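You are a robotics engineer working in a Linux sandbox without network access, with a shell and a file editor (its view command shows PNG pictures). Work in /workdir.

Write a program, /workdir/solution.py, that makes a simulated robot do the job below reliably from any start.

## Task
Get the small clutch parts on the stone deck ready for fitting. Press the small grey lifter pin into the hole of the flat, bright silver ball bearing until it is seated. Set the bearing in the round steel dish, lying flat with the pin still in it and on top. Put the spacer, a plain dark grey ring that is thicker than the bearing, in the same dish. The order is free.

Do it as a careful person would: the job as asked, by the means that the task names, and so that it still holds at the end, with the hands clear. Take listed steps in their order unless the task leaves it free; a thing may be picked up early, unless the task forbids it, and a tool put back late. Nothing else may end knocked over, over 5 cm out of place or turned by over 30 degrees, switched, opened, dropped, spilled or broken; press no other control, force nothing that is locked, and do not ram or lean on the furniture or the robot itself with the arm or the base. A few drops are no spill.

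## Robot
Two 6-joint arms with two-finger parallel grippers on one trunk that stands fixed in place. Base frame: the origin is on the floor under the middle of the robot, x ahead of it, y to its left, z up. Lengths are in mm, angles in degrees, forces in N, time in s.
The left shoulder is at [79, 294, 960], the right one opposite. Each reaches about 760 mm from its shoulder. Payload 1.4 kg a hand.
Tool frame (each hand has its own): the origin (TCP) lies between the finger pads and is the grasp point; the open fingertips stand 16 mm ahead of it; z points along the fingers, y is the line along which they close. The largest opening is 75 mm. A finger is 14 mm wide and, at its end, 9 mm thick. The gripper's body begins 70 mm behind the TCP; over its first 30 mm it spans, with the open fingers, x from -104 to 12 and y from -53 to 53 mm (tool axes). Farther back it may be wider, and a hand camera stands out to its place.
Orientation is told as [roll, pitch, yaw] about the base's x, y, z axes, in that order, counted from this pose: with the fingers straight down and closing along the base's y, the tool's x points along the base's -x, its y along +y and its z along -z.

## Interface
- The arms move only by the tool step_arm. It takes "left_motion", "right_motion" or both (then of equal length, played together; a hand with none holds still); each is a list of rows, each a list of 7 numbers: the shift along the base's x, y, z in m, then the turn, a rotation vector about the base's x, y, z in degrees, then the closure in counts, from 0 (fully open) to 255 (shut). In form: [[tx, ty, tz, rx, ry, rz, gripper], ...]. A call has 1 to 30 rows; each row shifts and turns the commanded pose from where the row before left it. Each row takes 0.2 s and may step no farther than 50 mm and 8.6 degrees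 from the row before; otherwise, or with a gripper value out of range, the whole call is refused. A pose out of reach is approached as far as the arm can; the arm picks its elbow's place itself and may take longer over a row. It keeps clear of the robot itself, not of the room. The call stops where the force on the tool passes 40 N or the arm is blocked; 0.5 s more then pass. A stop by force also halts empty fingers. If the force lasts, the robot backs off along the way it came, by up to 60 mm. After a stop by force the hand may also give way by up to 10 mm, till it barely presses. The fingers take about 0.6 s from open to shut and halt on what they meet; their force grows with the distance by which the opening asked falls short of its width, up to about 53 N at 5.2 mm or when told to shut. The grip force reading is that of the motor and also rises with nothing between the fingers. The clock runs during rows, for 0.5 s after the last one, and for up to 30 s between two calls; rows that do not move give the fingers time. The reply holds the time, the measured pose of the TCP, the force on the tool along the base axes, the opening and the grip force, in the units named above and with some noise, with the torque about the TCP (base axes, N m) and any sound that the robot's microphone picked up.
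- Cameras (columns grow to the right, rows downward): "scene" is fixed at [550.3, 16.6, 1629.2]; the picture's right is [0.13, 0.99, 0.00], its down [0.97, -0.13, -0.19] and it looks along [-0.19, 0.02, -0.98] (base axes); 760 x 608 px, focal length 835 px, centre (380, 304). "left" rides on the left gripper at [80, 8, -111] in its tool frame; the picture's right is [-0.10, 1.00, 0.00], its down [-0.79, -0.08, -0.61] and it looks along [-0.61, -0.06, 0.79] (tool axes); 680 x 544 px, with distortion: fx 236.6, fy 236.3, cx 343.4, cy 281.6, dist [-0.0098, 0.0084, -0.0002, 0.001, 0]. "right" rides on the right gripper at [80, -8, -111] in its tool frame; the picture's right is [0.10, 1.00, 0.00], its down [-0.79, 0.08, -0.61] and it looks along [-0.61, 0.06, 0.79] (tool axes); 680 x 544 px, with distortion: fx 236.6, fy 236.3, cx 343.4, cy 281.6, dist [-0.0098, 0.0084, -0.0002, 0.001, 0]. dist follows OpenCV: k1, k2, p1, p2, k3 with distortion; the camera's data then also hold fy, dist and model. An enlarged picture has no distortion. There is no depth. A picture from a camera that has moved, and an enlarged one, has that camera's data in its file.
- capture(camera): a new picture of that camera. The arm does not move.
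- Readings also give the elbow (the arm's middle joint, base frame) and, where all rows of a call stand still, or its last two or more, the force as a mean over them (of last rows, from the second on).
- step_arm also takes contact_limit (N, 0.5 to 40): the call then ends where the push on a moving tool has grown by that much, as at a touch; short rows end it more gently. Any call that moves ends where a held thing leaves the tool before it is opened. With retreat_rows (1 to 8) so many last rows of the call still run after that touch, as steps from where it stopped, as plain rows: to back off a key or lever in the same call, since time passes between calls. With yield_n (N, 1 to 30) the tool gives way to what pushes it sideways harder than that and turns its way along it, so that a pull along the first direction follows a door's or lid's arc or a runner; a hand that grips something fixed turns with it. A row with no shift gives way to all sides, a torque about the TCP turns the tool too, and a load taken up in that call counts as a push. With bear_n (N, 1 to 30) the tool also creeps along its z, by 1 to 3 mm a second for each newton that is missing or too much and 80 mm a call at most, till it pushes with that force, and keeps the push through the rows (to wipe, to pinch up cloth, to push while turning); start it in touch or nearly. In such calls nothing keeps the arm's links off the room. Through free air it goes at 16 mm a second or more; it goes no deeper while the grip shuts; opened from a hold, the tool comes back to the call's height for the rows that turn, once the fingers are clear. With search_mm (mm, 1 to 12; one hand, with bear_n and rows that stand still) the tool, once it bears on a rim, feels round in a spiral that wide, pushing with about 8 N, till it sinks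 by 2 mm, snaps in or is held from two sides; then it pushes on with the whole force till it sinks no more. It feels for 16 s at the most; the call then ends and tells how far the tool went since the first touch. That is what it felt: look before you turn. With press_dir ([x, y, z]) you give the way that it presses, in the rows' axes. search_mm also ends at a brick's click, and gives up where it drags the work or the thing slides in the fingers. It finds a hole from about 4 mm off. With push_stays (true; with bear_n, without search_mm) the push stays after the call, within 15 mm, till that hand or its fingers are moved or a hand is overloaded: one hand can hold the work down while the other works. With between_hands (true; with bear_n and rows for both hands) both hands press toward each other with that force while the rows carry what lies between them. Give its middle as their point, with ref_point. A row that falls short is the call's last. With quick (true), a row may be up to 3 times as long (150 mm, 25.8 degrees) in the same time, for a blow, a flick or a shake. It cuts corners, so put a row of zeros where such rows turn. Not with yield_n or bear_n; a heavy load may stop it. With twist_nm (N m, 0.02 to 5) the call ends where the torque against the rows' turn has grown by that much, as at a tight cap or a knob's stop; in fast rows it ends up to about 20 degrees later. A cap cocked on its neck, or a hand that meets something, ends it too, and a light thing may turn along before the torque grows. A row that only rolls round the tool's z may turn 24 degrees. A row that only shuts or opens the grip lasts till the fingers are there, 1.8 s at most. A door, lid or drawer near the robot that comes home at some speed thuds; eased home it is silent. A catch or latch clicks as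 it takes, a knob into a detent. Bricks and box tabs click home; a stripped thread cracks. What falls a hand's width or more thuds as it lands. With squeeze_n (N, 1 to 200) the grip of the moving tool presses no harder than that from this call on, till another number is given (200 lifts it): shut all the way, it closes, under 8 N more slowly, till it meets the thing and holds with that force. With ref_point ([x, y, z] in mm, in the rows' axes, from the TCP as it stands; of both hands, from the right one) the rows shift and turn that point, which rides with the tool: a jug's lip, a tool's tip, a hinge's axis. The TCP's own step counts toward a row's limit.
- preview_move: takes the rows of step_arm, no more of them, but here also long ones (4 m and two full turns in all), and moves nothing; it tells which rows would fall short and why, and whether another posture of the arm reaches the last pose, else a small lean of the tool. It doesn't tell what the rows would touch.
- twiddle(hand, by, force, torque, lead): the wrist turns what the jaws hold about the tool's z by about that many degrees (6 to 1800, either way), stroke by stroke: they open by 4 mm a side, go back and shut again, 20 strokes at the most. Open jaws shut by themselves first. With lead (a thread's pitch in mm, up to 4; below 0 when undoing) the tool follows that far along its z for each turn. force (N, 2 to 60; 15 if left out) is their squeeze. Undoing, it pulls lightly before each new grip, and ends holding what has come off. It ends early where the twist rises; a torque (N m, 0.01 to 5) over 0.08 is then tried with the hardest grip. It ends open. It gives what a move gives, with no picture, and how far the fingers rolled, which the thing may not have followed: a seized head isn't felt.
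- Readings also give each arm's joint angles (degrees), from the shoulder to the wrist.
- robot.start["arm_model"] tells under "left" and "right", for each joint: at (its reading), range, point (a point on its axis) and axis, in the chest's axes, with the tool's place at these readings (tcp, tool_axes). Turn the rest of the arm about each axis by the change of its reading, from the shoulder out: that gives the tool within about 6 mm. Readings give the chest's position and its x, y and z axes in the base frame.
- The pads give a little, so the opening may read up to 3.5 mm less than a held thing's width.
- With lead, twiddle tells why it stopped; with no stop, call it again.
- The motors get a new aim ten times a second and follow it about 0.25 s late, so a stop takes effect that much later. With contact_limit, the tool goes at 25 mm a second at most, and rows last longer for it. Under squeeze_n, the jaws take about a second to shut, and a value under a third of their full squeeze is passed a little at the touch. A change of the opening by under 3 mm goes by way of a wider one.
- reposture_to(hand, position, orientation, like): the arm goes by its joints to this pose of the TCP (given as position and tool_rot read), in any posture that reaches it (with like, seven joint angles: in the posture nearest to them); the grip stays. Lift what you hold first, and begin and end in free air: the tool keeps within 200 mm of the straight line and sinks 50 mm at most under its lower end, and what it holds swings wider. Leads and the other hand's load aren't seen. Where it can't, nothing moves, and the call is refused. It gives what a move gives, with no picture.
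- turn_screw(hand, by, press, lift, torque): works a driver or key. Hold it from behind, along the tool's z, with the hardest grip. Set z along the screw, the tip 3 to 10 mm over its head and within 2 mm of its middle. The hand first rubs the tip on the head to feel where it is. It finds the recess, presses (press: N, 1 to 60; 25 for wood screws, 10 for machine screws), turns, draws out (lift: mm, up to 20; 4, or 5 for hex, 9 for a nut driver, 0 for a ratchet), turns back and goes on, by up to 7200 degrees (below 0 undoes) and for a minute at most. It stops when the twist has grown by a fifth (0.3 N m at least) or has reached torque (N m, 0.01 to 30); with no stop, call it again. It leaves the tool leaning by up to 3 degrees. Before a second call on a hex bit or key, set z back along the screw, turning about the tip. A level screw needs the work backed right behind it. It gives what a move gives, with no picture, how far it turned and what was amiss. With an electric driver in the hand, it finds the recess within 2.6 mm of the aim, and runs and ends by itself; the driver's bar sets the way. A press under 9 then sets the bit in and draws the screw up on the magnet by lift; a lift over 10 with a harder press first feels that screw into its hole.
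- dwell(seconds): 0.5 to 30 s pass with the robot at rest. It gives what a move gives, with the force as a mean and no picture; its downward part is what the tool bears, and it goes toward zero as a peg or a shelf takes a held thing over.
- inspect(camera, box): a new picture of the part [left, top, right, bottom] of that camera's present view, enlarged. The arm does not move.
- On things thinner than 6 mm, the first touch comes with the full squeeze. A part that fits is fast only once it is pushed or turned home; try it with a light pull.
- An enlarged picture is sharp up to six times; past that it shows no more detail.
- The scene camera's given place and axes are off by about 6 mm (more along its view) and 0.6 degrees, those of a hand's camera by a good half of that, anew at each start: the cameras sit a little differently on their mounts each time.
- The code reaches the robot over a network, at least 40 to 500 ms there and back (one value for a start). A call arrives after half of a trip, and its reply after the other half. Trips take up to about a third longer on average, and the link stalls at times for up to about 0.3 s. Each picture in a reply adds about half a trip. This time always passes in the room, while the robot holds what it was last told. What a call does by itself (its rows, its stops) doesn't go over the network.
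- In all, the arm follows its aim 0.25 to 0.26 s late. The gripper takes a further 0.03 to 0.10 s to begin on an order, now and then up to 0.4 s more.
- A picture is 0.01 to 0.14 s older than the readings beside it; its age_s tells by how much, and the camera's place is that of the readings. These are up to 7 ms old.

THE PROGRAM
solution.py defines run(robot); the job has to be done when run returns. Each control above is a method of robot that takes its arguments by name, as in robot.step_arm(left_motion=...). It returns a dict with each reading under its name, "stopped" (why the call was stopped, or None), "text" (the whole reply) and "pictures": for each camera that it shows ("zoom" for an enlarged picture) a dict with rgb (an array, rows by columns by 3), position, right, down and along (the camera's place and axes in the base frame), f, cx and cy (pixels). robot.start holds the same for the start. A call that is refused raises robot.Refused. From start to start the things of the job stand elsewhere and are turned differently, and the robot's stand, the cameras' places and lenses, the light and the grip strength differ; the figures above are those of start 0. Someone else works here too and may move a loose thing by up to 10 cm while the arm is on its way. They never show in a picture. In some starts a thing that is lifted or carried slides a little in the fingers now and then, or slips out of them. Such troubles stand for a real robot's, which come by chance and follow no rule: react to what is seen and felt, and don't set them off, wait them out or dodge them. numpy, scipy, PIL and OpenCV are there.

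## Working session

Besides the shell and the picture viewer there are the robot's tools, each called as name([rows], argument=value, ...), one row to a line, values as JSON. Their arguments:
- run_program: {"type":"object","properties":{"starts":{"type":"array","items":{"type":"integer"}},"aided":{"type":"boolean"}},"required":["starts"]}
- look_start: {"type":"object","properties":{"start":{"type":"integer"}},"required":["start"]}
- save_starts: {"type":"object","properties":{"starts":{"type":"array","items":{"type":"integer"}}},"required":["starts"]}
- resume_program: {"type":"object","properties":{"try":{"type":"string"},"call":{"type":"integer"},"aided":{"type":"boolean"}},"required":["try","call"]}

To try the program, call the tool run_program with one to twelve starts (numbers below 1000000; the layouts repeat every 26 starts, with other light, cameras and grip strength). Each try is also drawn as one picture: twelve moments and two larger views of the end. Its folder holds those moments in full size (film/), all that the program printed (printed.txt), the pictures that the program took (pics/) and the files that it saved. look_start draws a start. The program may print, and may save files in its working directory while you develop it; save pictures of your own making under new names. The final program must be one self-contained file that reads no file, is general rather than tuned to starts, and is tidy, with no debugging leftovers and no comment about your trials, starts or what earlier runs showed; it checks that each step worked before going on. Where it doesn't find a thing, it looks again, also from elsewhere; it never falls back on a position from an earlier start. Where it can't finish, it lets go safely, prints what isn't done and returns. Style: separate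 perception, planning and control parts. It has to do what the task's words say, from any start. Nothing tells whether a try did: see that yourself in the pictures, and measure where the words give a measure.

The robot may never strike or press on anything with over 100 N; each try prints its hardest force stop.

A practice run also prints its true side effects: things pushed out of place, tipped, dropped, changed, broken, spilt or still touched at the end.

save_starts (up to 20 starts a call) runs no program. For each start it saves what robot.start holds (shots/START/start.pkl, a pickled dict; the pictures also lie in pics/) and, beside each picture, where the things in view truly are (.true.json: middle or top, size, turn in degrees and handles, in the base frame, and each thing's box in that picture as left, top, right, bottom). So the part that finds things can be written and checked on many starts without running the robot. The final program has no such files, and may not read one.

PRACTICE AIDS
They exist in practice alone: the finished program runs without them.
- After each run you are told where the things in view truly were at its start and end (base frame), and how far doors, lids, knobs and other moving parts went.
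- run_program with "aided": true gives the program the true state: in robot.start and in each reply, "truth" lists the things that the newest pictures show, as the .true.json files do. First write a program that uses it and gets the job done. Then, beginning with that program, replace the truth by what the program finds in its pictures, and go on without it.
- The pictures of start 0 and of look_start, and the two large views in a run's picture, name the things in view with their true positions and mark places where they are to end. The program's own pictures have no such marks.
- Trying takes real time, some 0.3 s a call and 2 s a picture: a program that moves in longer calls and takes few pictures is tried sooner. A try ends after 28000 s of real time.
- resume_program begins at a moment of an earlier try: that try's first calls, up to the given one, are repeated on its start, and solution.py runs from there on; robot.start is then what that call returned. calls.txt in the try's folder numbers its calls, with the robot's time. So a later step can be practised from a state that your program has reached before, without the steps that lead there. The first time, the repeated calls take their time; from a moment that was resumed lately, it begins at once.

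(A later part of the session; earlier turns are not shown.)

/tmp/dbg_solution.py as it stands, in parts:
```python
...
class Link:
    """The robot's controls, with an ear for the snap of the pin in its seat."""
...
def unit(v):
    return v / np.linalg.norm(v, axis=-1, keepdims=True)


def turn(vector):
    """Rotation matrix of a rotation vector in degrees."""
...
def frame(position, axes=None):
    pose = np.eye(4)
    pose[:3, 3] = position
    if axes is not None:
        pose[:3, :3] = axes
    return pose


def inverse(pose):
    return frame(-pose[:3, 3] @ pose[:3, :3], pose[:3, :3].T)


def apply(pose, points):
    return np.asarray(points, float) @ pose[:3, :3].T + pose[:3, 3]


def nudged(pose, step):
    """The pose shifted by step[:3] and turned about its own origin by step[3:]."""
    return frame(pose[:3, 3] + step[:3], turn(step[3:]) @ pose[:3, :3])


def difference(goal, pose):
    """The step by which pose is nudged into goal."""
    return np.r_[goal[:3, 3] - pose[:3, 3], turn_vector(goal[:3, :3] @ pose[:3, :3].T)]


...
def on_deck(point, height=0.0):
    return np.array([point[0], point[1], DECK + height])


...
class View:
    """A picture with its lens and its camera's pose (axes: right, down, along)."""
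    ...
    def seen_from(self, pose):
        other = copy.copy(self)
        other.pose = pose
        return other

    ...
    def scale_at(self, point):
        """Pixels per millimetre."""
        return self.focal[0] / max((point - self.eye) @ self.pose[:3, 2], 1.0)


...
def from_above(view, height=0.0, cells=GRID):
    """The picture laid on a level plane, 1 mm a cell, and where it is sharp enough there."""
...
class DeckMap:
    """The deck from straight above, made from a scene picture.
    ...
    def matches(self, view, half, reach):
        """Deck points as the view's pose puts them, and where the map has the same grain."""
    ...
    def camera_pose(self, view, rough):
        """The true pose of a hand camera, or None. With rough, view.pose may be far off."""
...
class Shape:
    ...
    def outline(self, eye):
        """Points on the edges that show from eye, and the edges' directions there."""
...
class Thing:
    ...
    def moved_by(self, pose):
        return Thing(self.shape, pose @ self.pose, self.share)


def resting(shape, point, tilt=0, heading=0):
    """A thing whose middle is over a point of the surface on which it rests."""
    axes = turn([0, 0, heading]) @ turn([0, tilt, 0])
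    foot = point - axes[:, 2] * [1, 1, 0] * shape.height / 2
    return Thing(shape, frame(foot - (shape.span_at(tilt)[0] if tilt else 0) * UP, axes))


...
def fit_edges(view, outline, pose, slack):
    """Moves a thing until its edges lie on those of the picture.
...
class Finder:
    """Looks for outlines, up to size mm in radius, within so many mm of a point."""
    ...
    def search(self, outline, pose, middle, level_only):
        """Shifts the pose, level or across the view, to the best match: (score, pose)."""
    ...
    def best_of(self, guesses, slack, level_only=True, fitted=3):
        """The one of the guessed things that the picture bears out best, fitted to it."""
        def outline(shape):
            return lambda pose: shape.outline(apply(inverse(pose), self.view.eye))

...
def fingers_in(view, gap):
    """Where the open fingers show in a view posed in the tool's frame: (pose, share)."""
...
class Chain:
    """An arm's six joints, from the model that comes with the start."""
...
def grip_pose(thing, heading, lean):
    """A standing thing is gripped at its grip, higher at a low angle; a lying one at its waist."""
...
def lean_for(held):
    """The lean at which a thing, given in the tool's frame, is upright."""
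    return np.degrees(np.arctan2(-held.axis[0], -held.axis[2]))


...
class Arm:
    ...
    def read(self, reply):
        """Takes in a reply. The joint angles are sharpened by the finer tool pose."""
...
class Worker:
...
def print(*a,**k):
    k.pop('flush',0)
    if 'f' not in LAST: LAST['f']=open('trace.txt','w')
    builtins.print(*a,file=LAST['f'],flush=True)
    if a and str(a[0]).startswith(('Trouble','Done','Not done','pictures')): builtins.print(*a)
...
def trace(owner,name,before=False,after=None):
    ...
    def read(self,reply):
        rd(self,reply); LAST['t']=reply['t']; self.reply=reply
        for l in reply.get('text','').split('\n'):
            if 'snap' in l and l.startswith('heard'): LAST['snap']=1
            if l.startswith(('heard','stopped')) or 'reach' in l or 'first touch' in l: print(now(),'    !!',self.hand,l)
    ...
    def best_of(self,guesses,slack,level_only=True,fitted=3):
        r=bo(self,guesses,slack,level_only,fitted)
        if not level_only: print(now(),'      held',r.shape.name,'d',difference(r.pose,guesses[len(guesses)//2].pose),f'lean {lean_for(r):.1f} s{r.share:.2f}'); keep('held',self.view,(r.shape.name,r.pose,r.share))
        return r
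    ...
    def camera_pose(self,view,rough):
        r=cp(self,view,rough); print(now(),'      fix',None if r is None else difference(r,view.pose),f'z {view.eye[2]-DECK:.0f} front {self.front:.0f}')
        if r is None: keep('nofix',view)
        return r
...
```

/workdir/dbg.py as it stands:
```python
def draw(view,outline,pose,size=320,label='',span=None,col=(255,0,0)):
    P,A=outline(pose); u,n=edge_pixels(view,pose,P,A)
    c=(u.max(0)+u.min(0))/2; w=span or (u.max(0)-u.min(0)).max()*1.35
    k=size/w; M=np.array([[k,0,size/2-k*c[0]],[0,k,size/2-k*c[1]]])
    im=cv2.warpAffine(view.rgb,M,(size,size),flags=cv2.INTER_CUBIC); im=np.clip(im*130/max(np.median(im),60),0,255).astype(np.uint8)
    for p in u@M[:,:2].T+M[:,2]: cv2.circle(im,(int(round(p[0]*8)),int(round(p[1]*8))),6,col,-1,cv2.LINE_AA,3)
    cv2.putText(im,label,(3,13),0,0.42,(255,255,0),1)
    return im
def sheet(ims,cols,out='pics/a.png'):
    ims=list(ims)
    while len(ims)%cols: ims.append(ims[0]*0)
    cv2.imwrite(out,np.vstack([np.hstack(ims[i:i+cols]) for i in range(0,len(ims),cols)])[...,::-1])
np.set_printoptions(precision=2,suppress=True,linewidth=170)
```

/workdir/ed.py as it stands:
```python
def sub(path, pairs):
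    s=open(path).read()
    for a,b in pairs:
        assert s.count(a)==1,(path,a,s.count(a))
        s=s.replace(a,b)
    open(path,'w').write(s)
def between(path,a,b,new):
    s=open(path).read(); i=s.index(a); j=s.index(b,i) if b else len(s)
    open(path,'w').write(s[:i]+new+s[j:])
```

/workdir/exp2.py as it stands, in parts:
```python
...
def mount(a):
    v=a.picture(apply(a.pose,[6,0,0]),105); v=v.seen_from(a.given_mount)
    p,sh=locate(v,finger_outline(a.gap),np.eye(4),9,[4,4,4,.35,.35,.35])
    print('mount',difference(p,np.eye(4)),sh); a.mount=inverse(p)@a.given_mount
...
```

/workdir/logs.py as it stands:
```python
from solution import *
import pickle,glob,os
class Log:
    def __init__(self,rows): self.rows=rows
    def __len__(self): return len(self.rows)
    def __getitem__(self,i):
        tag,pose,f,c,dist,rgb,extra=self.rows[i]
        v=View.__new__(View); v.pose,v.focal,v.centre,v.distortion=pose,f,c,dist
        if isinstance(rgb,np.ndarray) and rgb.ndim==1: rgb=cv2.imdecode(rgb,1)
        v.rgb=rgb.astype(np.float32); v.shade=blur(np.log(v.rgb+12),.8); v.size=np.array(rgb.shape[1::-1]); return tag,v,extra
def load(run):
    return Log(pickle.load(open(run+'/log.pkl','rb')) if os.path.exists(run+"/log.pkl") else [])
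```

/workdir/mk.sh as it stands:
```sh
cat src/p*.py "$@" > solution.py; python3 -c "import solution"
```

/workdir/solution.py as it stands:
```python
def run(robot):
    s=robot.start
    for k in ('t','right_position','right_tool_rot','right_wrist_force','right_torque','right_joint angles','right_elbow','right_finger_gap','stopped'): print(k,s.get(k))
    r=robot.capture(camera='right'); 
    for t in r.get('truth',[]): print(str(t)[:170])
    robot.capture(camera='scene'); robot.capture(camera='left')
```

resume_program(try="031_start120", call=106, aided=true)

```text
start 120: the program ran to its end; ended at 199 s after 3 calls; force stops 0; side effects: lifter pin is still touched; picture: runs/034_start120/film.png
truly, at the start (base frame, mm): clutch release bearing middle [446.0, -157.0, 724.0], turned 35.0 degrees; steel parts dish middle [502.0, 114.0, 741.0], turned 60.0 degrees; spacer ring middle [507.0, -106.0, 727.0], turned -100.0 degrees; clutch lifter pin middle [490.0, -180.0, 731.0], turned -90.0 degrees; oil bottle middle [732.0, 198.0, 748.0], turned 2.0 degrees
truly, at the end (base frame, mm): steel parts dish middle [502.0, 114.0, 741.0], turned 60.0 degrees; spacer ring middle [493.0, 135.0, 741.0], turned -80.0 degrees; clutch lifter pin middle [472.0, 93.0, 745.0], turned -77.0 degrees; oil bottle middle [732.0, 198.0, 748.0], turned 2.0 degrees; bottle cap middle [756.0, 310.0, 748.0], turned 2.0 degrees; clutch cover middle [820.0, -72.0, 781.0], turned -82.0 degrees
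t 198.6
right_position [472.2, 88.5, 761.5]
right_tool_rot [-0.7, -19.0, 47.0]
right_wrist_force [3.0, 2.7, 5.2]
right_torque [-0.03, 0.03, 0.01]
right_joint angles [43.4, 77.6, 0.0, 29.2, 54.2, 89.6, -3.3]
right_elbow [262.7, -108.1, 1016.1]
right_finger_gap 6.5
stopped None
{'name': 'clutch release bearing', 'centre': [403.0, -235.0, 724.0], 'size': [28.0, 26.0, 8.0], 'yaw': 22.0, 'tilt': 0, 'foot_top_z': [720.0, 728.0]}
{'name': 'steel parts dish', 'centre': [502.0, 114.0, 741.0], 'size': [150.0, 146.0, 42.0], 'yaw': 60.0, 'tilt': 0, 'foot_top_z': [720.0, 762.0]}
{'name': 'spacer ring', 'centre': [493.0, 135.0, 741.0], 'size': [30.0, 26.0, 14.0], 'yaw': -80.0, 'tilt': 0, 'foot_top_z': [734.0, 748.0]}
{'name': 'clutch lifter pin', 'centre': [472.0, 93.0, 745.0], 'size': [19.0, 19.0, 22.0], 'yaw': -77.0, 'tilt': 1, 'foot_top_z': [734.0, 756.0]}
{'name': 'oil bottle', 'centre': [732.0, 198.0, 748.0], 'size': [115.0, 56.0, 206.0], 'yaw': 2.0, 'tilt': 90, 'foot_top_z': [720.0, 776.0]}
{'name': 'bottle cap', 'centre': [756.0, 310.0, 748.0], 'size': [38.0, 38.0, 16.0], 'yaw': 2.0, 'tilt': 90, 'foot_top_z': [729.0, 767.0]}
{'name': 'clutch cover', 'centre': [820.0, -72.0, 781.0], 'size': [277.0, 215.0, 121.0], 'yaw': -82.0, 'tilt': 0, 'foot_top_z': [720.0, 841.0]}
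{'name': 'oil dipstick', 'centre': [818.0, -151.0, 827.0], 'size': [28.0, 28.0, 70.0], 'yaw': -82.0, 'tilt': 0, 'foot_top_z': [792.0, 862.0]}
```

```bash
cd /workdir && export OMP_NUM_THREADS=1 && sh mk.sh && cat > t_held.py <<'E'
from logs import *
import sys,json
from PIL import Image
exec(open('dbg.py').read())
def pic(path):
    d=json.load(open(path+'.json')); d['rgb']=np.array(Image.open(path+'.png').convert('RGB')); return d
class R: pass
st=pickle.load(open('shots/120/start.pkl','rb'))
r=R(); r.start=st; link=Link(r)
d='runs/031_start120/pics/'
arm=Arm(link,'right'); nominal=arm.mount
pose,share=fingers_in(View(pic(d+'020_zoom')).seen_from(arm.mount),50); mount=inverse(pose)@arm.mount; print(share,mount[:3,3])
for n in ('109_right','120_zoom','124_right','134_right'):
    t=View(pic(d+n)).pose@inverse(nominal); print(n,'tool',t[:3,3],'lean',np.degrees(np.arctan2(-t[2,0],-t[2,2])))
held=resting(FITTED,on_deck([500,0])); held=held.moved_by(inverse(grip_pose(held,0,22)))
ims=[]
def show(v,t,l): ims.append(draw(v,lambda p:t.shape.outline(apply(inverse(p),v.eye)),t.pose,400,l+' %.2f'%t.share,span=62*v.scale_at(t.foot))); print(l,t.foot,lean_for(t),t.share)
for n in ('120_zoom','125_zoom','135_zoom'):
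    v=View(pic(d+n)).seen_from(mount); finder=Finder(v,held.middle,10)
    seen=finder.best_of([held],HELD_SLACK,level_only=False); show(v,seen,n)
    turned=[held.moved_by(frame([0,0,10],turn([0,a,0]))@frame([0,0,-10])) for a in range(-40,41,8)]
    other=finder.best_of(turned,(5,1,5,2,6,2),level_only=False); show(v,other,n+' turned')
    held=seen
sheet(ims[::2]+ims[1::2],3)
E
python3 t_held.py
```

```text
1.0 [  85.69   -7.7  -116.33]
109_right tool [ 404.57 -237.35  769.9 ] lean 19.083417508469957
120_zoom tool [ 398.36 -239.17  763.46] lean 18.245270487128003
124_right tool [473.92  86.86 805.4 ] lean 19.67841033032323
134_right tool [420.74   7.23 803.74] lean 18.404152694565287
120_zoom [ 7.14 -0.14 28.27] 21.832369101959237 0.7638946809935816
120_zoom turned [ 6.67 -0.03 27.89] 19.21633794999163 0.7816594203778541
125_zoom [ 7.12 -0.09 28.32] 21.858761408393406 0.7612702858288233
125_zoom turned [ 7.48 -0.02 28.43] 27.00072847899717 0.7612357744937753
135_zoom [ 6.9  -0.06 28.55] 21.64408914048554 0.7750415911211703
135_zoom turned [ 6.88 -0.05 28.58] 21.638705315945522 0.7727099733682204
```

View /workdir/pics/a.png

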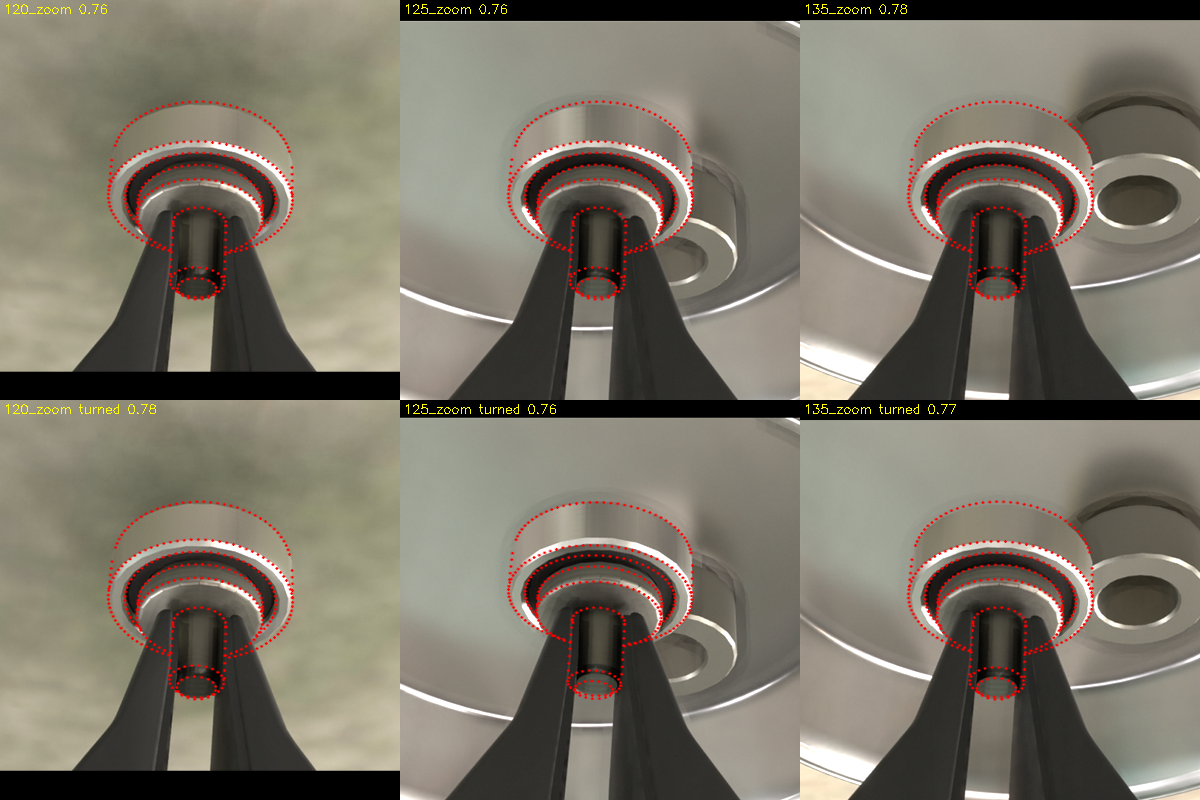

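```bash
cd /workdir && export OMP_NUM_THREADS=1 && cat > t_fix2.py <<'E'
from logs import *
import sys,json
from PIL import Image
exec(open('dbg.py').read())
def pic(path):
    d=json.load(open(path+'.json')); d['rgb']=np.array(Image.open(path+'.png').convert('RGB')); return d
class R: pass
st=pickle.load(open('shots/120/start.pkl','rb'))
r=R(); r.start=st; link=Link(r)
d='runs/031_start120/pics/'
arm=Arm(link,'right'); nominal=arm.mount
pose,share=fingers_in(View(pic(d+'020_zoom')).seen_from(arm.mount),50); mount=inverse(pose)@arm.mount
m=DeckMap(View(pic(d+'066_scene')),np.inf); corr=np.array([-19,8,0,2,-1.8,-1.6])
ims=[]
for n in ('021_right','080_right','086_right','095_right','109_right','124_right','134_right'):
    v=View(pic(d+n)); t=v.pose@inverse(nominal)
    g=v.seen_from(nudged(v.pose,corr)); p=m.camera_pose(g,False)
    print(n,t[:3,3],None if p is None else (difference(p@inverse(mount),t),difference(p,v.pose)[:3]))
    if n in('124_right','134_right'):
        g=v.seen_from(p) if p is not None else g
        seen,found=m.matches(g,16,4); print(len(seen))
        im=from_above(g)[0].astype(np.uint8)[:400,250:850].copy(); im=cv2.resize(im,None,fx=1.6,fy=1.6)
        for s,f in zip(seen,found):
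            a=((s[:2]-GRID_CORNER)[::-1]-[250,0])*1.6; b=a+(f-s)[1::-1]*16
            cv2.circle(im,tuple(a.astype(int)),2,(255,0,0),-1); cv2.line(im,tuple(a.astype(int)),tuple(b.astype(int)),(0,0,255),1)
        ims.append(im)
cv2.imwrite('pics/a.png',np.hstack(ims)[...,::-1])
E
python3 t_fix2.py
```

```text
021_right [516.98 -90.5  858.43] (array([-7.95,  9.93,  2.5 ,  2.24, -1.77, -1.6 ]), array([-18.96,   7.58,  -0.38]))
080_right [ 489.32 -182.84  803.12] (array([-8.21, 11.29,  2.95,  1.76, -2.14, -1.55]), array([-19.63,   8.01,   0.14]))
086_right [ 488.93 -184.71  764.41] (array([-7.96, 11.13,  3.35,  1.75, -2.08, -1.52]), array([-19.28,   7.78,   0.73]))
095_right [ 442.44 -162.27  767.98] (array([-7.39, 10.04,  3.21,  1.99, -1.94, -1.7 ]), array([-18.72,   8.12,   0.88]))
109_right [ 404.57 -237.35  769.9 ] (array([-7.23, 11.73,  3.6 ,  1.77, -2.33, -1.53]), array([-18.71,  11.29,   1.  ]))
124_right [473.92  86.86 805.4 ] (array([-4.69, 13.5 ,  7.42,  3.12, -2.02, -1.79]), array([-15.91,   6.96,   2.66]))
136
134_right [420.74   7.23 803.74] None
1
```

View /workdir/pics/a.png

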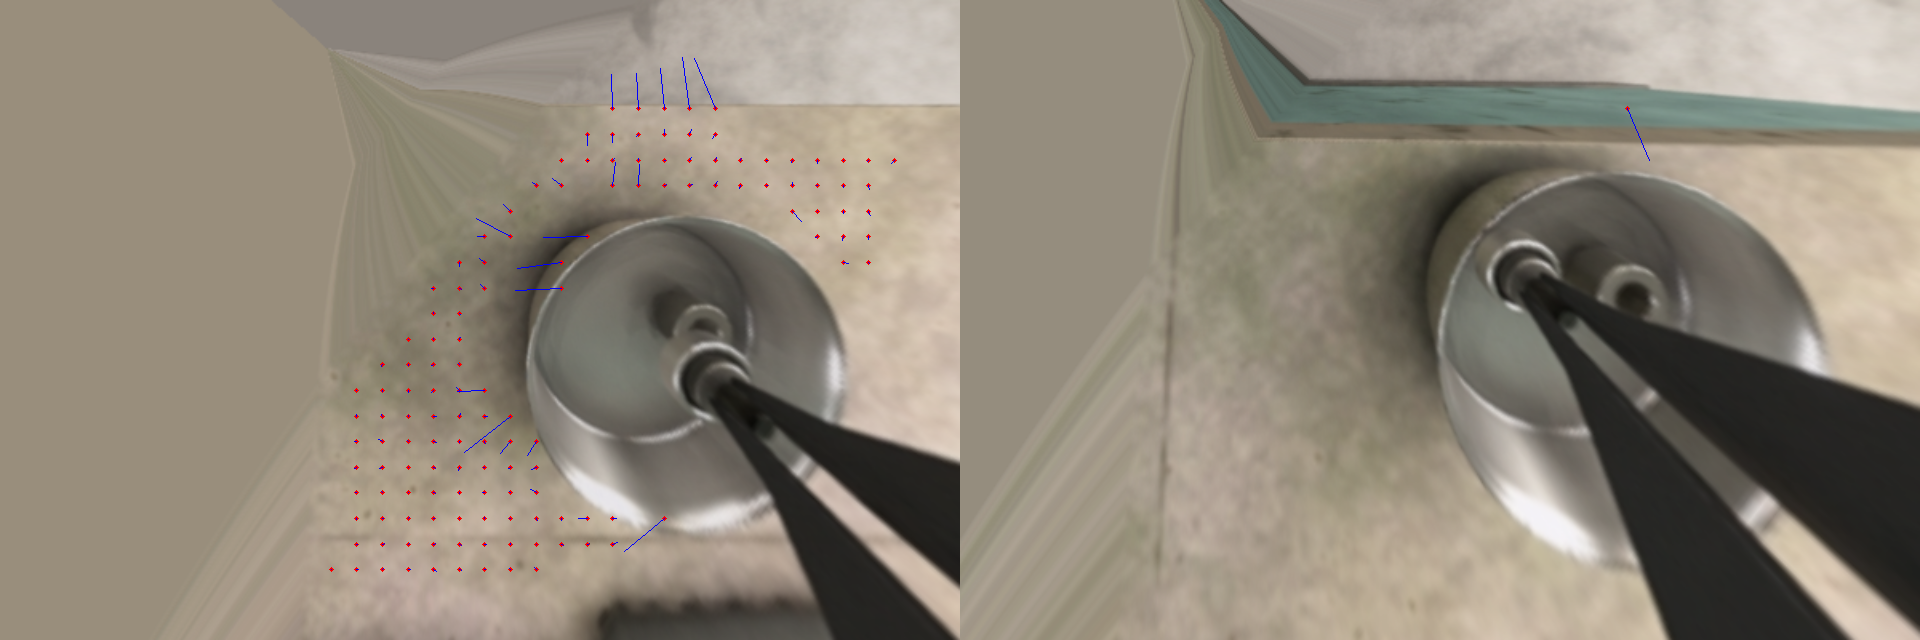

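```bash
cd /workdir && export OMP_NUM_THREADS=1 && ls runs/034_start120/pics | tail; cat > t_fix3.py <<'E'
exec(open('t_fix2.py').read().split('ims=[]')[0])
f=sorted(glob.glob('runs/034_start120/pics/*_right.png'))[-1]
v=View(pic(f[:-4])); t=v.pose@inverse(nominal)
g=v.seen_from(nudged(v.pose,np.array([-16,7,2.6,3.1,-1.8,-1.8]))); p=m.camera_pose(g,True)
print(t[:3,3],None if p is None else (difference(p@inverse(mount),t),difference(p,v.pose)))
if p is not None:
    T=p@inverse(mount); print('tool',T[:3,3]); 
    vv=v.seen_from(mount); held=resting(PIN,on_deck([500,0])); held=held.moved_by(inverse(grip_pose(held,0,22)))
    s=Finder(vv,held.middle,10).best_of([held],(5,1,5,2,6,2),False); print(s.foot,s.share,apply(T,s.foot))
im=cv2.resize(v.rgb[130:400,170:510].astype(np.uint8),None,fx=3,fy=3,interpolation=cv2.INTER_CUBIC)
sc=np.array(Image.open(sorted(glob.glob('runs/034_start120/pics/*_left.png'))[-1]).convert('RGB'))
cv2.imwrite('pics/a.png',np.hstack([im,cv2.resize(sc,(1012,810))])[...,::-1])
print(st['arm_model']['right']['range'])
E
python3 t_fix3.py
```

```text
133_right.json
133_right.png
134_scene.json
134_scene.png
135_left.json
135_left.png
[472.08  88.17 761.25] (array([-8.26,  9.58,  1.01,  2.15, -1.06, -1.76]), array([-18.11,   4.07,  -0.68,   2.19,  -0.83,  -1.79]))
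tool [463.82  97.75 762.27]
[ 7.27  0.45 27.21] 0.6182228122564098 [465.67 100.23 734.27]
[[-148.0, 173.0], [-88.0, 118.0], [0.0, 0.0], [2.0, 175.0], [-88.0, 88.0], [2.0, 178.0], [-118.0, 118.0]]
```

View /workdir/pics/a.png

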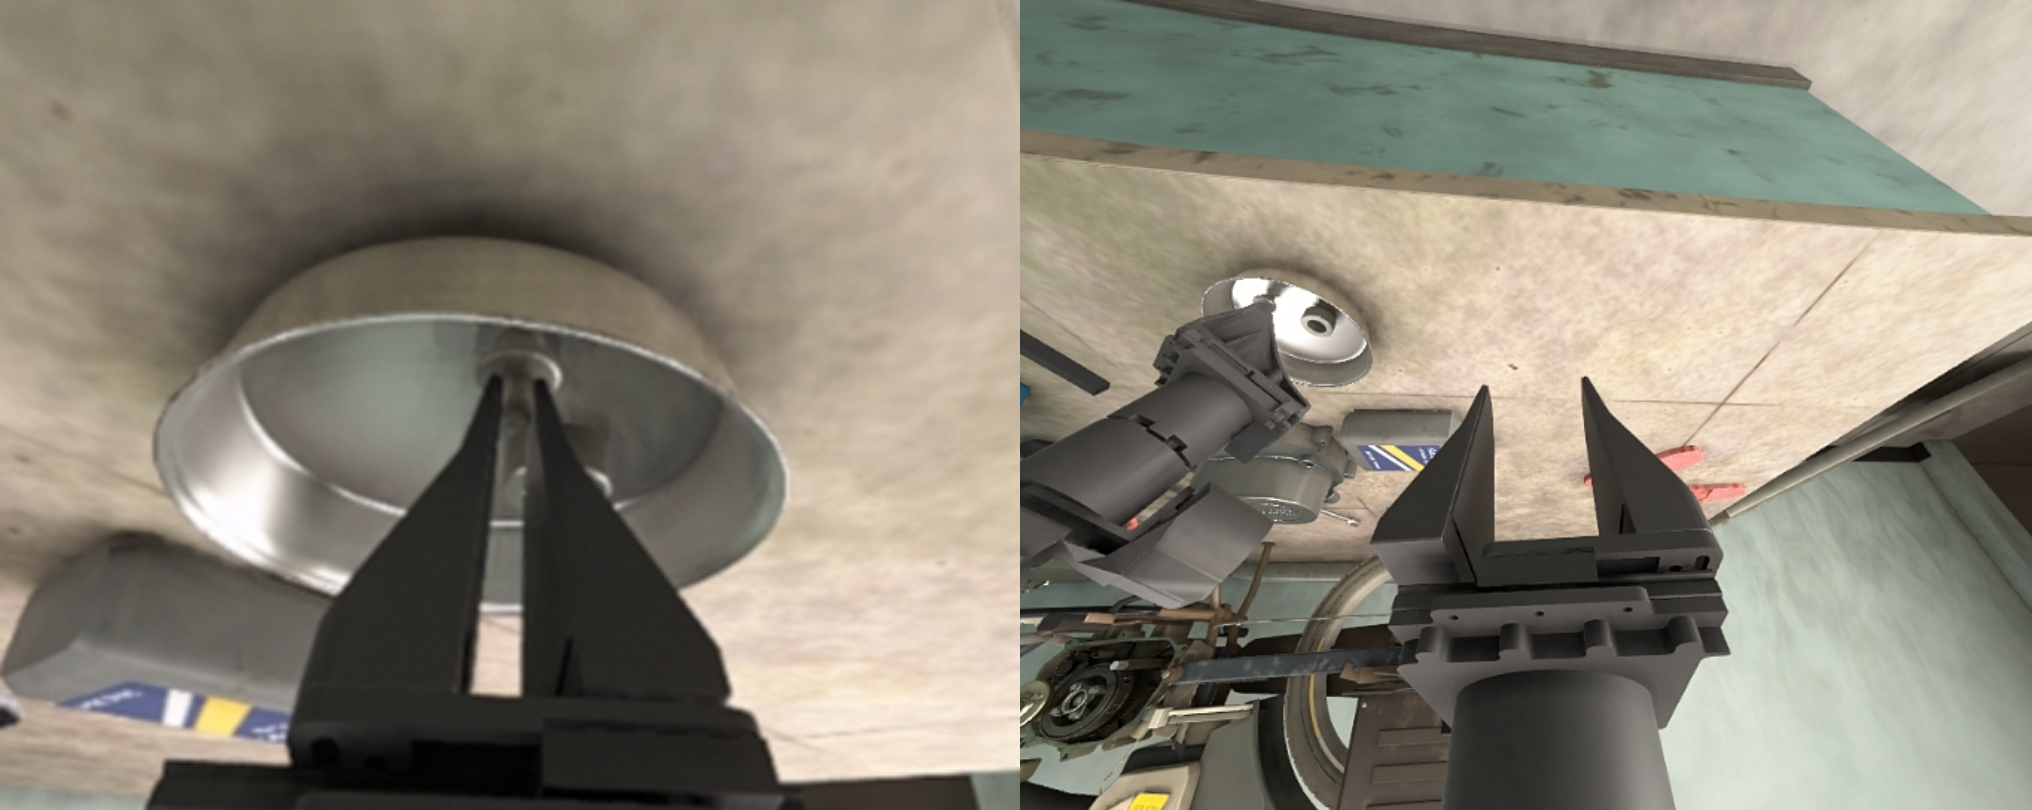

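```bash
cd /workdir && for n in 124_right 125_zoom 134_right 135_zoom 109_right; do cat runs/031_start120/pics/$n.json | tr -d ' \n' | cut -c1-260; echo; done; cat > solution.py <<'E'
def run(robot):
    def show(tag,s):
        print(tag,[s.get(k) for k in ('t','right_position','right_tool_rot','right_wrist_force','right_joint angles')])
    show('start',robot.start)
    robot.capture(camera='right')
    robot.capture(camera='right')
    show('dwell',robot.dwell(seconds=2))
    robot.capture(camera='right')
    for name,d in (('up',(0,0,.004)),('down',(0,0,-.004)),('in',(-.005,-.005,0)),('out',(.005,.005,0)),('down',(0,0,-.004))):
        show(name,robot.step_arm(right_motion=[[*d,0,0,0,255]]*5+[[0,0,0,0,0,0,255]]*2))
        robot.capture(camera='right')
E
```

```text
{"position":[400.9,1.1,883.1],"right":[-0.7795,0.6244,-0.05],"down":[0.305,0.4481,0.8403],"along":[0.5471,0.6399,-0.5398],"f":236.6,"cx":343.4,"cy":281.6,"fy":236.3,"dist":[-0.0098,0.0084,-0.0002,0.001,0],"model":"radial","age_s":0.041}

{"position":[398.7,-1.4,876.0],"right":[-0.7814,0.6222,-0.0469],"down":[0.3167,0.4602,0.8294],"along":[0.5376,0.6333,-0.5567],"f":1421.9,"cx":351.6,"cy":420.8,"age_s":0.031}

{"position":[346.9,-75.6,883.8],"right":[-0.7584,0.6509,-0.0323],"down":[0.3429,0.4407,0.8295],"along":[0.5543,0.6181,-0.5574],"f":236.6,"cx":343.4,"cy":281.6,"fy":236.3,"dist":[-0.0098,0.0084,-0.0002,0.001,0],"model":"radial","age_s":0.051}

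{"position":[347.8,-75.1,886.0],"right":[-0.7582,0.6511,-0.0323],"down":[0.3427,0.4403,0.8299],"along":[0.5546,0.6183,-0.557],"f":1421.9,"cx":351.6,"cy":420.8,"age_s":0.029}

{"position":[297.8,-270.5,848.8],"right":[-0.328,0.9431,-0.0541],"down":[0.5042,0.2232,0.8343],"along":[0.7989,0.2464,-0.5487],"f":236.6,"cx":343.4,"cy":281.6,"fy":236.3,"dist":[-0.0098,0.0084,-0.0002,0.001,0],"model":"radial","age_s":0.037}
```

resume_program(try="031_start120", call=100)

```text
start 120: the program ran to its end; ended at 199 s after 14 calls; force stops 0; side effects: lifter pin is still touched; picture: runs/035_start120/film.png
truly, at the start (base frame, mm): clutch release bearing middle [446.0, -157.0, 724.0], turned 35.0 degrees; steel parts dish middle [502.0, 114.0, 741.0], turned 60.0 degrees; spacer ring middle [507.0, -106.0, 727.0], turned -100.0 degrees; clutch lifter pin middle [490.0, -180.0, 731.0], turned -90.0 degrees; oil bottle middle [732.0, 198.0, 748.0], turned 2.0 degrees
truly, at the end (base frame, mm): clutch release bearing middle [403.0, -235.0, 724.0], turned 22.0 degrees; steel parts dish middle [500.0, 112.0, 741.0], turned 60.0 degrees; spacer ring middle [491.0, 133.0, 741.0], turned -80.0 degrees; clutch lifter pin middle [471.0, 90.0, 765.0], turned -74.0 degrees; oil bottle middle [732.0, 198.0, 748.0], turned 2.0 degrees; bottle cap middle [756.0, 310.0, 748.0], turned 2.0 degrees; clutch cover middle [820.0, -72.0, 781.0], turned -82.0 degrees; oil dipstick middle [818.0, -151.0, 827.0], turned -82.0 degrees
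start [184.8, [471.7, 83.5, 795.1], [-0.9, -18.2, 46.2], [5.4, 5.0, -0.2], [43.2, 77.4, 0.0, 22.0, 62.4, 89.9, -2.9]]
dwell [187.8, [470.0, 82.2, 792.7], [-0.9, -17.7, 46.3], [5.0, 3.9, -0.4], [43.2, 77.3, 0.0, 22.6, 62.4, 89.9, -2.9]]
up [190.0, [475.5, 86.8, 828.9], [-1.0, -20.5, 46.3], [-2.8, -3.4, 2.1], [43.2, 76.6, 0.0, 16.2, 66.7, 89.9, -2.9]]
down [192.2, [467.5, 80.1, 782.6], [-0.8, -16.5, 46.3], [8.0, 6.1, -2.1], [43.2, 78.5, 0.0, 22.3, 62.6, 90.0, -3.0]]
in [194.4, [448.1, 61.0, 789.9], [-1.0, -19.3, 46.5], [-3.4, -3.7, -2.3], [43.2, 59.5, 0.0, 58.6, 42.5, 89.9, -3.1]]
out [196.6, [470.3, 83.0, 791.1], [-0.9, -17.8, 46.5], [5.3, 5.1, -0.4], [43.3, 78.0, 0.0, 21.6, 62.6, 89.9, -3.1]]
down [198.8, [473.0, 85.9, 782.5], [-1.0, -19.0, 46.5], [-1.9, -2.1, 1.2], [43.3, 76.1, 0.0, 27.5, 57.4, 89.9, -3.1]]
```

```bash
cd /workdir && export OMP_NUM_THREADS=1 && sh mk.sh && python3 - <<'E'
import re,glob,numpy as np
rows=[]
for f in glob.glob('runs/0[23]*/trace.txt'):
    for l in open(f):
        m=re.search(r'miss \[(.*?)\] sag.*elbow (\d+)',l)
        if m: rows.append((int(m[2]),*map(float,m[1].split()),f))
e=np.array([r[0] for r in rows]); d=np.array([r[1:4] for r in rows]); n=np.linalg.norm(d,axis=1)
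for a,b in((0,25),(25,30),(30,35),(35,40),(40,45),(45,50),(50,55),(55,60),(60,70),(70,90),(90,140)):
    k=(e>=a)&(e<b)
    if k.any(): print(a,b,k.sum(),np.percentile(n[k],[50,90,100]).round(1),len({r[4] for r,kk in zip(rows,k) if kk}))
print(sorted({(r[4][5:-10],r[0]) for r in rows if r[0]<42}))
from solution import *
import pickle
st=pickle.load(open('shots/120/start.pkl','rb')); c=Chain(st,'right'); print(c.points.round(1),c.zero,c.stretch,c.wrist)
for el in (10,14,18,22,26,30,35,40,45,50,55,60,70):
    p=c.pose(np.array([0,70,el,50,90,0.])); print(el,round(np.linalg.norm(apply(p,c.wrist)-c.points[1]),1),end='; ')
E
grep -h -E "take R|lower" runs/029*/trace.txt runs/030*/trace.txt runs/032*/trace.txt | grep -o -E "R\(c[0-9]+|lower \[c[0-9]+" | sed 's/.*c//' | sort -n | uniq -c | awk '{printf "%s:%s ",$2,$1}'; cat t_plan.py
```

```text
25 30 7 [4.4 5.4 5.8] 1
30 35 17 [2.3 4.4 5. ] 2
35 40 23 [1.8 4.2 6.9] 6
40 45 30 [1.7 4.2 9.5] 13
45 50 36 [1.6 3.  5.7] 16
50 55 118 [2.1 4.5 7.2] 29
55 60 186 [2.  4.2 8.5] 32
60 70 328 [1.9 4.6 8.5] 44
70 90 461 [1.8 3.5 7.4] 59
90 140 475 [1.6 3.2 6.8] 63
[('022_start56', 26), ('022_start56', 27), ('022_start56', 28), ('022_start56', 33), ('022_start56', 35), ('022_start56', 36), ('022_start69', 35), ('022_start69', 36), ('022_start72', 41), ('023_start22', 37), ('023_start22', 38), ('023_start22', 39), ('023_start22', 40), ('027_start19', 36), ('027_start19', 37), ('027_start19', 38), ('027_start23', 36), ('027_start23', 37), ('029_start98', 41), ('030_start108', 31), ('030_start108', 32), ('030_start108', 33), ('030_start108', 34), ('030_start108', 36), ('030_start116', 41), ('032_start121', 40), ('032_start121', 41)]
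[[  59.8 -300.   919.2]
 [  78.5 -292.8  960.1]
 [ 163.9 -260.2 1207.7]
 [ 399.2 -170.4 1193.9]
 [ 436.1 -156.3 1119.8]
 [ 399.1 -170.2 1084.6]] [20.9  20.27 86.64 73.13 89.57 20.76] 516.1661756352721 [ -43.78247899    0.50376654 -240.35191023]
10 517.0; 14 517.3; 18 516.9; 22 516.0; 26 514.4; 30 512.2; 35 508.5; 40 503.9; 45 498.3; 50 491.8; 55 484.3; 60 475.9; 70 456.5; 0:94 1:2 2:2 3:1 4:3 5:1 6:1 8:3 9:1 10:1 11:1 12:9 13:1 14:1 15:1 16:2 18:1 19:1 20:1 21:1 26:2 28:1 30:1 34:1 41:1 44:1 49:1 57:1 60:6 61:7 62:3 63:3 64:3 65:5 66:2 67:2 71:1 72:1 74:1 75:1 78:1 88:1 91:1 93:2 115:1 125:1 132:1 193:1 200:1 import pickle,json,glob,time,sys
from solution import *
np.set_printoptions(precision=0,suppress=True)
class L: pass
def world(s):
    start=pickle.load(open(f'shots/{s}/start.pkl','rb')); l=L(); l.start=start
    arms=[Arm(l,'left'),Arm(l,'right')]
    T={t['name']:t['centre'] for f in glob.glob(f'shots/{s}/pics/*.true.json') for t in json.load(open(f))['things']}
    from logs import load
    lg=load(glob.glob(f'runs/0[12][90]_start{s+26}')[0]) if glob.glob(f'runs/0[12][90]_start{s+26}') else []
    if not lg: return None
    _,scene,T=lg[0]; dish=find_dish(scene); off=dish.foot-on_deck(T['steel parts dish'])
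    for a in arms: a.anchor=frame(off)
    things={DISH:dish}
    for sh,n in ((SPACER,'spacer ring'),(BEARING,'clutch release bearing'),(PIN,'clutch lifter pin')): things[sh]=resting(sh,on_deck(T[n])+off)
    return Room(scene,things,T['clutch lifter pin'][0]-110+off[0]),arms
def sr(r): return 'None' if r is None else f"c{r.cost:.0f} {r.arm.hand[0]} {r.thing.shape.name[:4]} pick(c{r.pick.cost:.0f} l{r.pick.lean} sw{(r.pick.heading-r.arm.heading_to(r.pick.spot)+180)%360-180:.0f}) put(c{r.put.cost:.0f} {r.put.spot[:]} sw{r.put.heading-r.arm.heading_to(r.put.spot):.0f} l{r.put.lean})"
if __name__=='__main__':
  if sys.argv[1]=='a':
    for s in range(24):
        w=world(s)
        if w is None: continue
        room,arms=w; t=time.time(); a=route_to_dish(room,arms,room.things[SPACER]); b,d=route_to_join(room,arms,0); print(s,sr(a),'|',sr(b),d,f'{time.time()-t:.0f}s')
  else:
    for s,sh,tilt in ((10,PIN,62),(0,PIN,90),(8,PIN,117),(2,SPACER,90),(3,FITTED,124)):
        room,arms=world(s); at=room.things[BEARING if sh is FITTED else sh].foot
        if sh is FITTED: del room.things[BEARING],room.things[PIN]
        for h in (0,60,110,180,270):
            th=room.things[sh]=resting(sh,at,tilt,h); t=time.time(); r=route_to_right(room,arms,th); print(s,sh.name[:5],tilt,h,sr(r),f'{time.time()-t:.0f}s')
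```

```bash
cd /workdir && grep -v -E "recognise" runs/032_start121/trace.txt | cut -c1-190 | sed -n 6,48p
```

```text
  30.7    calibrate_mount right -> True 
  30.7       fix [14.7 -9.9 -1.2  0.3  3.4 -2.3] z 211 front 448
  38.1    find_dish  -> <dish [570. 146. 720.] t0 s0.55> 
  38.1 take R(c93 right <spacer [658.4 -19.  719.9] t0 s0.86> [c12 [658.4 -19.  719.9] h10 l46] [c22 [549.2 134.  734. ] h42 lNone])
  46.8       open_to right 47 gap 47.2 at [ 335.3 -350.3  945.6] corner z 208.6
  55.8       fix [-1.3 -0.1 -0.   0.5  0.2  0.5] z 99 front 448
  55.8    see right <spacer [658.4 -19.  719.9] t0 s0.86> 10 -> <spacer [659.7 -18.7 719.2] t0 s0.96> #3
  60.2          miss [-2.5 -1.4 -1.4] sag [0 1 0 0 1 2] elbow 56 F [-8.0, -4.8, 2.2]
  62.0          miss [-0.1 -0.8 -0.7] sag [ 0  3 -5  1  2  2] elbow 55 F [-10.8, -7.1, 2.7]
  62.0       fix [ 0.7  0.1  1.   0.  -0.   0.1] z 56 front 448
  62.0    see right <spacer [659.7 -18.7 719.2] t0 s0.96> 5 -> None #4
Trouble: the spacer is not where it was.
  62.0 survey 
  71.9    find_dish  -> <dish [570. 146. 720.] t0 s0.55> 
  71.9 take R(c200 right <spacer [711.7 -31.6 719.9] t0 s0.86> [c105 [711.7 -31.6 719.9] h37 l53] [c7 [570. 170. 734.] h43 lNone])
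  80.8       open_to right 47 gap 47.2 at [ 332.9 -349.2  946.5] corner z 209.5
  89.9       fix [-3.3  1.8 -0.2  0.   0.5 -0. ] z 80 front 448
  89.9    see right <spacer [711.7 -31.6 719.9] t0 s0.86> 10 -> <spacer [712.9 -30.6 719.2] t0 s0.94> #8
  93.8          miss [-1.9 -0.8 -0.5] sag [-1  1 -3  2 -2  0] elbow 42 F [-14.4, -5.4, 4.3]
  95.6          miss [1.7 1.3 2.5] sag [-1  3 -6 -1 -2 -1] elbow 41 F [-10.8, -3.0, 1.9]
  97.3          miss [-4.9 -0.  -8.1] sag [-1  2 -3  0 -1 -1] elbow 43 F [-0.3, -0.6, -2.3]
  99.2          miss [ 0.3 -0.4  0.6] sag [ -2   3 -10   5  -1  -1] elbow 41 F [-7.0, -2.0, 1.3]
  99.2       fix [0.  1.7 0.8 0.  0.  0.1] z 41 front 448
  99.2       held spacer d [ 0.1  0.3  0.2 -0.   0.  -0. ] lean 180.0 s0.79
  99.2    see right <spacer [712.9 -30.6 719.2] t0 s0.94> 5 -> <spacer [713.  -30.3 719.4] t0 s0.79> #10
 102.1          miss [ 0.1 -0.3  1.7] sag [ -2   4 -11   6   0  -1] elbow 40 F [-6.2, -3.0, 2.2]
 103.9          miss [0.3 0.3 0.7] sag [ -1   5 -11   5   0  -1] elbow 40 F [-5.2, -2.0, 2.3]
 103.9       held spacer d [-0.7  0.8 -0.3 -0.   0.  -0. ] lean 180.0 s0.85
 103.9    see right <spacer [713.  -30.3 719.4] t0 s0.79> 5 -> <spacer [712.4 -29.5 719.1] t0 s0.85> #12
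 106.5       shut right gap 25.1 moved [0.  0.2 0. ] corner z 5.7
 106.5       held spacer d [-0.7 -0.   1.6 -0.2  1.9  0.3] lean 55.2 s0.81
 106.5 deliver right
 114.2       fix None z 77 front 448
 114.2    find_dish  -> <dish [570. 160. 720.] t0 s0.26> 
 117.6       fix None z 57 front 448
 117.6    find_dish  -> None 
 117.6    find_dish  -> <dish [575. 153. 720.] t0 s0.27> 
 122.0       fix None z 56 front 448
 122.0    find_dish  -> None 
 122.0    find_dish  -> <dish [574. 153. 720.] t0 s0.29> 
 122.0    lower [c10 [575. 177. 734.] h43 lNone]
 122.0       held spacer d [-1.2 -0.2  2.  -0.2 -0.   0.3] lean 55.1 s0.68
 126.5          miss [-0.2  0.4 -0.4] sag [ -1   3 -10   1   1   3] elbow 51 F [-0.1, 0.9, 1.5]
```

View /workdir/runs/031_start121/film.png

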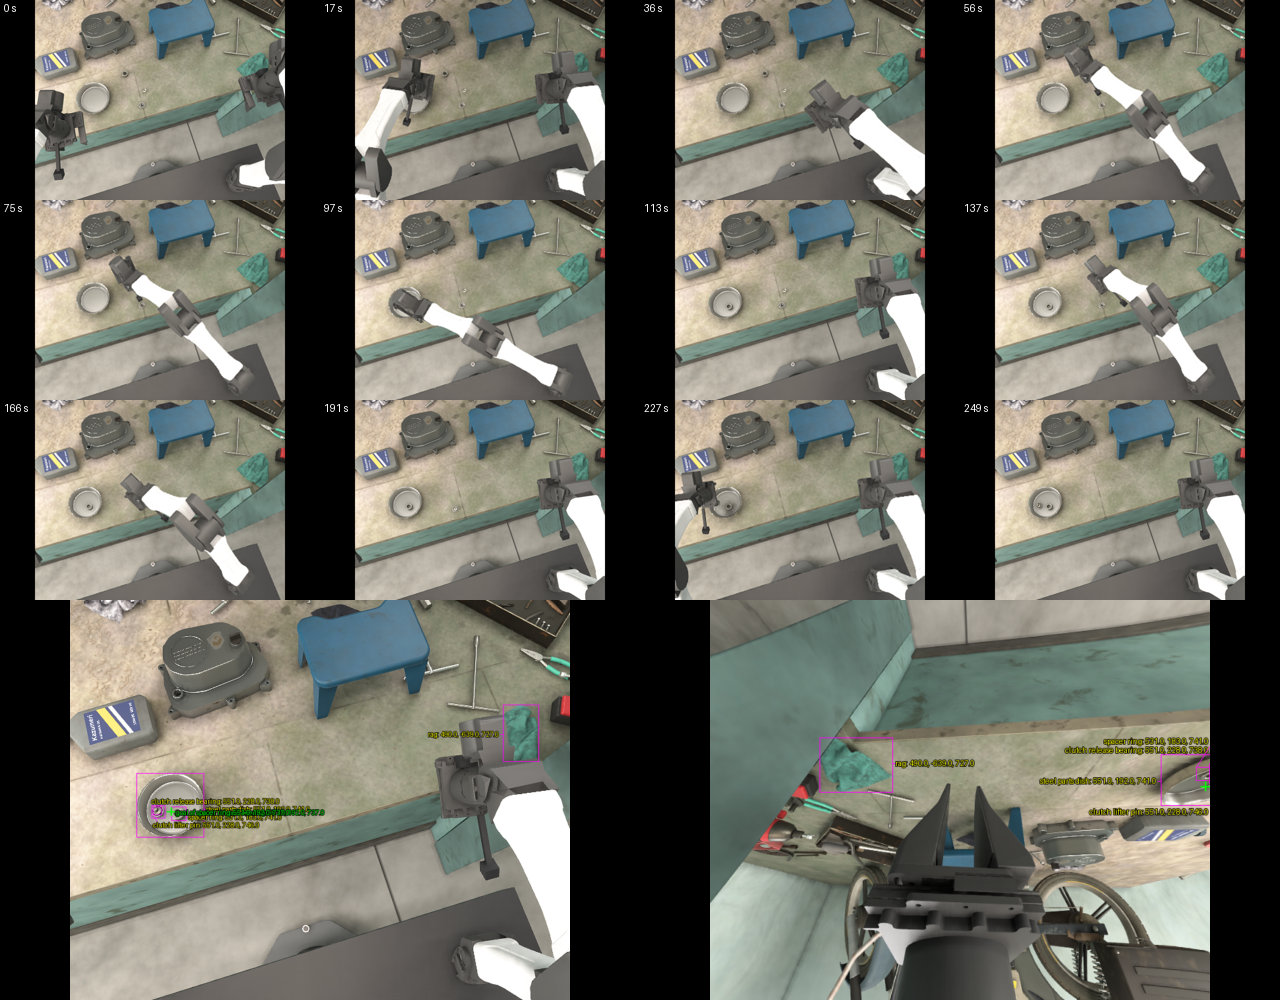

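```bash
cd /workdir && export OMP_NUM_THREADS=1 OPENBLAS_NUM_THREADS=1 && nproc && cat > t_cal2.py <<'E'
from logs import *
import sys,json,re,time
from PIL import Image
from multiprocessing import Pool
exec(open('dbg.py').read())
def pic(path):
    d=json.load(open(path+'.json')); d['rgb']=np.array(Image.open(path+'.png').convert('RGB')); return d
class R: pass
st=pickle.load(open('shots/120/start.pkl','rb'))
r=R(); r.start=st; link=Link(r)
NOM={h:Arm(link,h).mount for h in('left','right')}
for h,y in(('left',8),('right',-8)): NOM[h][:3,3]=[80,y,-111]
def outline_for(gap):
    points, along = [], []
    for side in (-1, 1):
        corners = (FINGER_EDGE + [0, gap / 2, 0]) * [1, side, 1]
        for a, b, count in zip(corners, corners[1:], (4, 3, 25, 20)):
            points += [a + (b - a) * (i + 0.5) / count for i in range(count)]
            along += [unit(b - a)] * count
    return lambda _:(np.array(points), np.array(along))
def one(a):
    f,h=a; v=View(pic(f)).seen_from(NOM[h]); o=outline_for(50.)
    finder=Finder(v,np.zeros(3),11,60); res=[]
    for depth in (0,-12,-8,-4,4,8,12):
        sc,pose=finder.search(o,frame(depth*v.pose[:3,2]),np.zeros(3),False)
        p,s=fit_edges(v,o,pose,(4,4,4,.35,.35,.35)); res.append((s,sc,*(apply(p,[6,0,15])-[6,0,15])@v.pose[:3,:3]))
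    return f,h,np.array(res)
jobs=[]
for d in sorted(glob.glob('runs/0*_start*')):
    n=int(d[5:8])
    if n not in(22,29,30,31,32): continue
    fs=sorted(glob.glob(d+'/pics/*.png')); fs=[f[:-4] for f in fs if '/000_' not in f]
    for h in('left','right'):
        i=[k for k,f in enumerate(fs) if f.endswith(h)][0]
        jobs.append((fs[i-1],h))
with Pool(4) as P: out=P.map(one,jobs)
pickle.dump(out,open('cal.pkl','wb'))
print(len(out))
S=np.array([o[2][0,0] for o in out]); B=np.array([o[2][:,0].max() for o in out]); print(np.sort(S)[:16],np.sort(B)[:16])
D=np.array([o[2][o[2][:,0].argmax(),2:] for o in out]); print(D.mean(0),D.std(0),abs(D).max(0))
for f,h,res in out:
    b=res[:,0].argmax()
    if res[0,0]<.93 or abs(res[b,4]-res[0,4])>.7: print(f[5:],h,'s',res[:,0],'depth',res[:,4].round(1))
E
python3 t_cal2.py
```

```text
1Traceback (most recent call last):
  File "/workdir/t_cal2.py", line 34, in <module>
    i=[k for k,f in enumerate(fs) if f.endswith(h)][0]
      ~~~~~~~~~~~~~~~~~~~~~~~~~~~~~~~~~~~~~~~~~~~~~^^^
IndexError: list index out of range
```

```bash
cd /workdir && export OMP_NUM_THREADS=1 OPENBLAS_NUM_THREADS=1 && python3 - <<'E'
from ed import sub
sub('t_cal2.py',[("        i=[k for k,f in enumerate(fs) if f.endswith(h)][0]\n        jobs.append((fs[i-1],h))","        i=[k for k,f in enumerate(fs) if f.endswith(h)]\n        if i: jobs.append((fs[i[0]-1],h))"),("with Pool(4) as P: out=P.map(one,jobs)","out=list(map(one,jobs))")])
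E
python3 t_cal2.py; du -sh runs; df -h /workdir | tail -1
```

```text
80
[0.75 0.76 0.82 0.95 0.96 0.96 0.97 0.97 0.97 0.97 0.98 0.98 0.98 0.98 0.99 0.99] [0.95 0.96 0.96 0.97 0.98 0.98 0.99 0.99 0.99 0.99 0.99 0.99 0.99 0.99 0.99 1.  ]
[ 0.92 -0.04  0.88] [1.99 2.16 3.79] [4.77 6.44 8.62]
029_start100/pics/010_zoom left s [0.82 0.98 0.99 0.92 0.5  0.49 0.41] depth [-6.4 -7.9 -7.6 -6.8  3.1  4.7  8.5]
029_start101/pics/030_zoom right s [0.96 0.3  0.34 0.94 0.96 0.96 0.96] depth [  7.4 -10.   -6.6   4.3   7.8   8.2   8.6]
029_start98/pics/021_zoom right s [0.97 0.48 0.42 0.82 1.   1.   1.  ] depth [  6.  -11.2  -7.3   4.1   8.1   8.5   8.7]
029_start99/pics/011_zoom left s [0.98 0.6  0.64 0.98 0.86 0.74 0.44] depth [ 0.4 -6.7 -3.9 -1.2  1.2  2.6  8.7]
030_start119/pics/010_zoom left s [0.97 0.34 0.95 0.96 1.   1.   0.81] depth [  1.7 -10.5   0.3   1.    2.6   3.    4.6]
031_start120/pics/009_zoom left s [0.76 0.32 0.52 0.66 0.98 1.   1.  ] depth [  3.2 -12.   -6.7   3.    6.9   8.6   8.8]
031_start125/pics/009_zoom left s [0.99 0.35 1.   1.   0.99 0.99 0.38] depth [  0.5 -10.8  -0.3   0.2   0.8   1.1   9.3]
031_start126/pics/022_zoom right s [0.99 0.41 1.   0.99 0.95 0.94 0.52] depth [ -2.1 -10.3  -2.8  -2.5  -1.2  -0.2   8.8]
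032_start120/pics/009_zoom left s [0.75 0.28 0.35 0.66 0.98 1.   1.  ] depth [  3.  -10.7  -5.3   3.    6.9   8.6   8.8]
3.0G	runs
/dev/vda        252G  4.6G   77G   6% /
```

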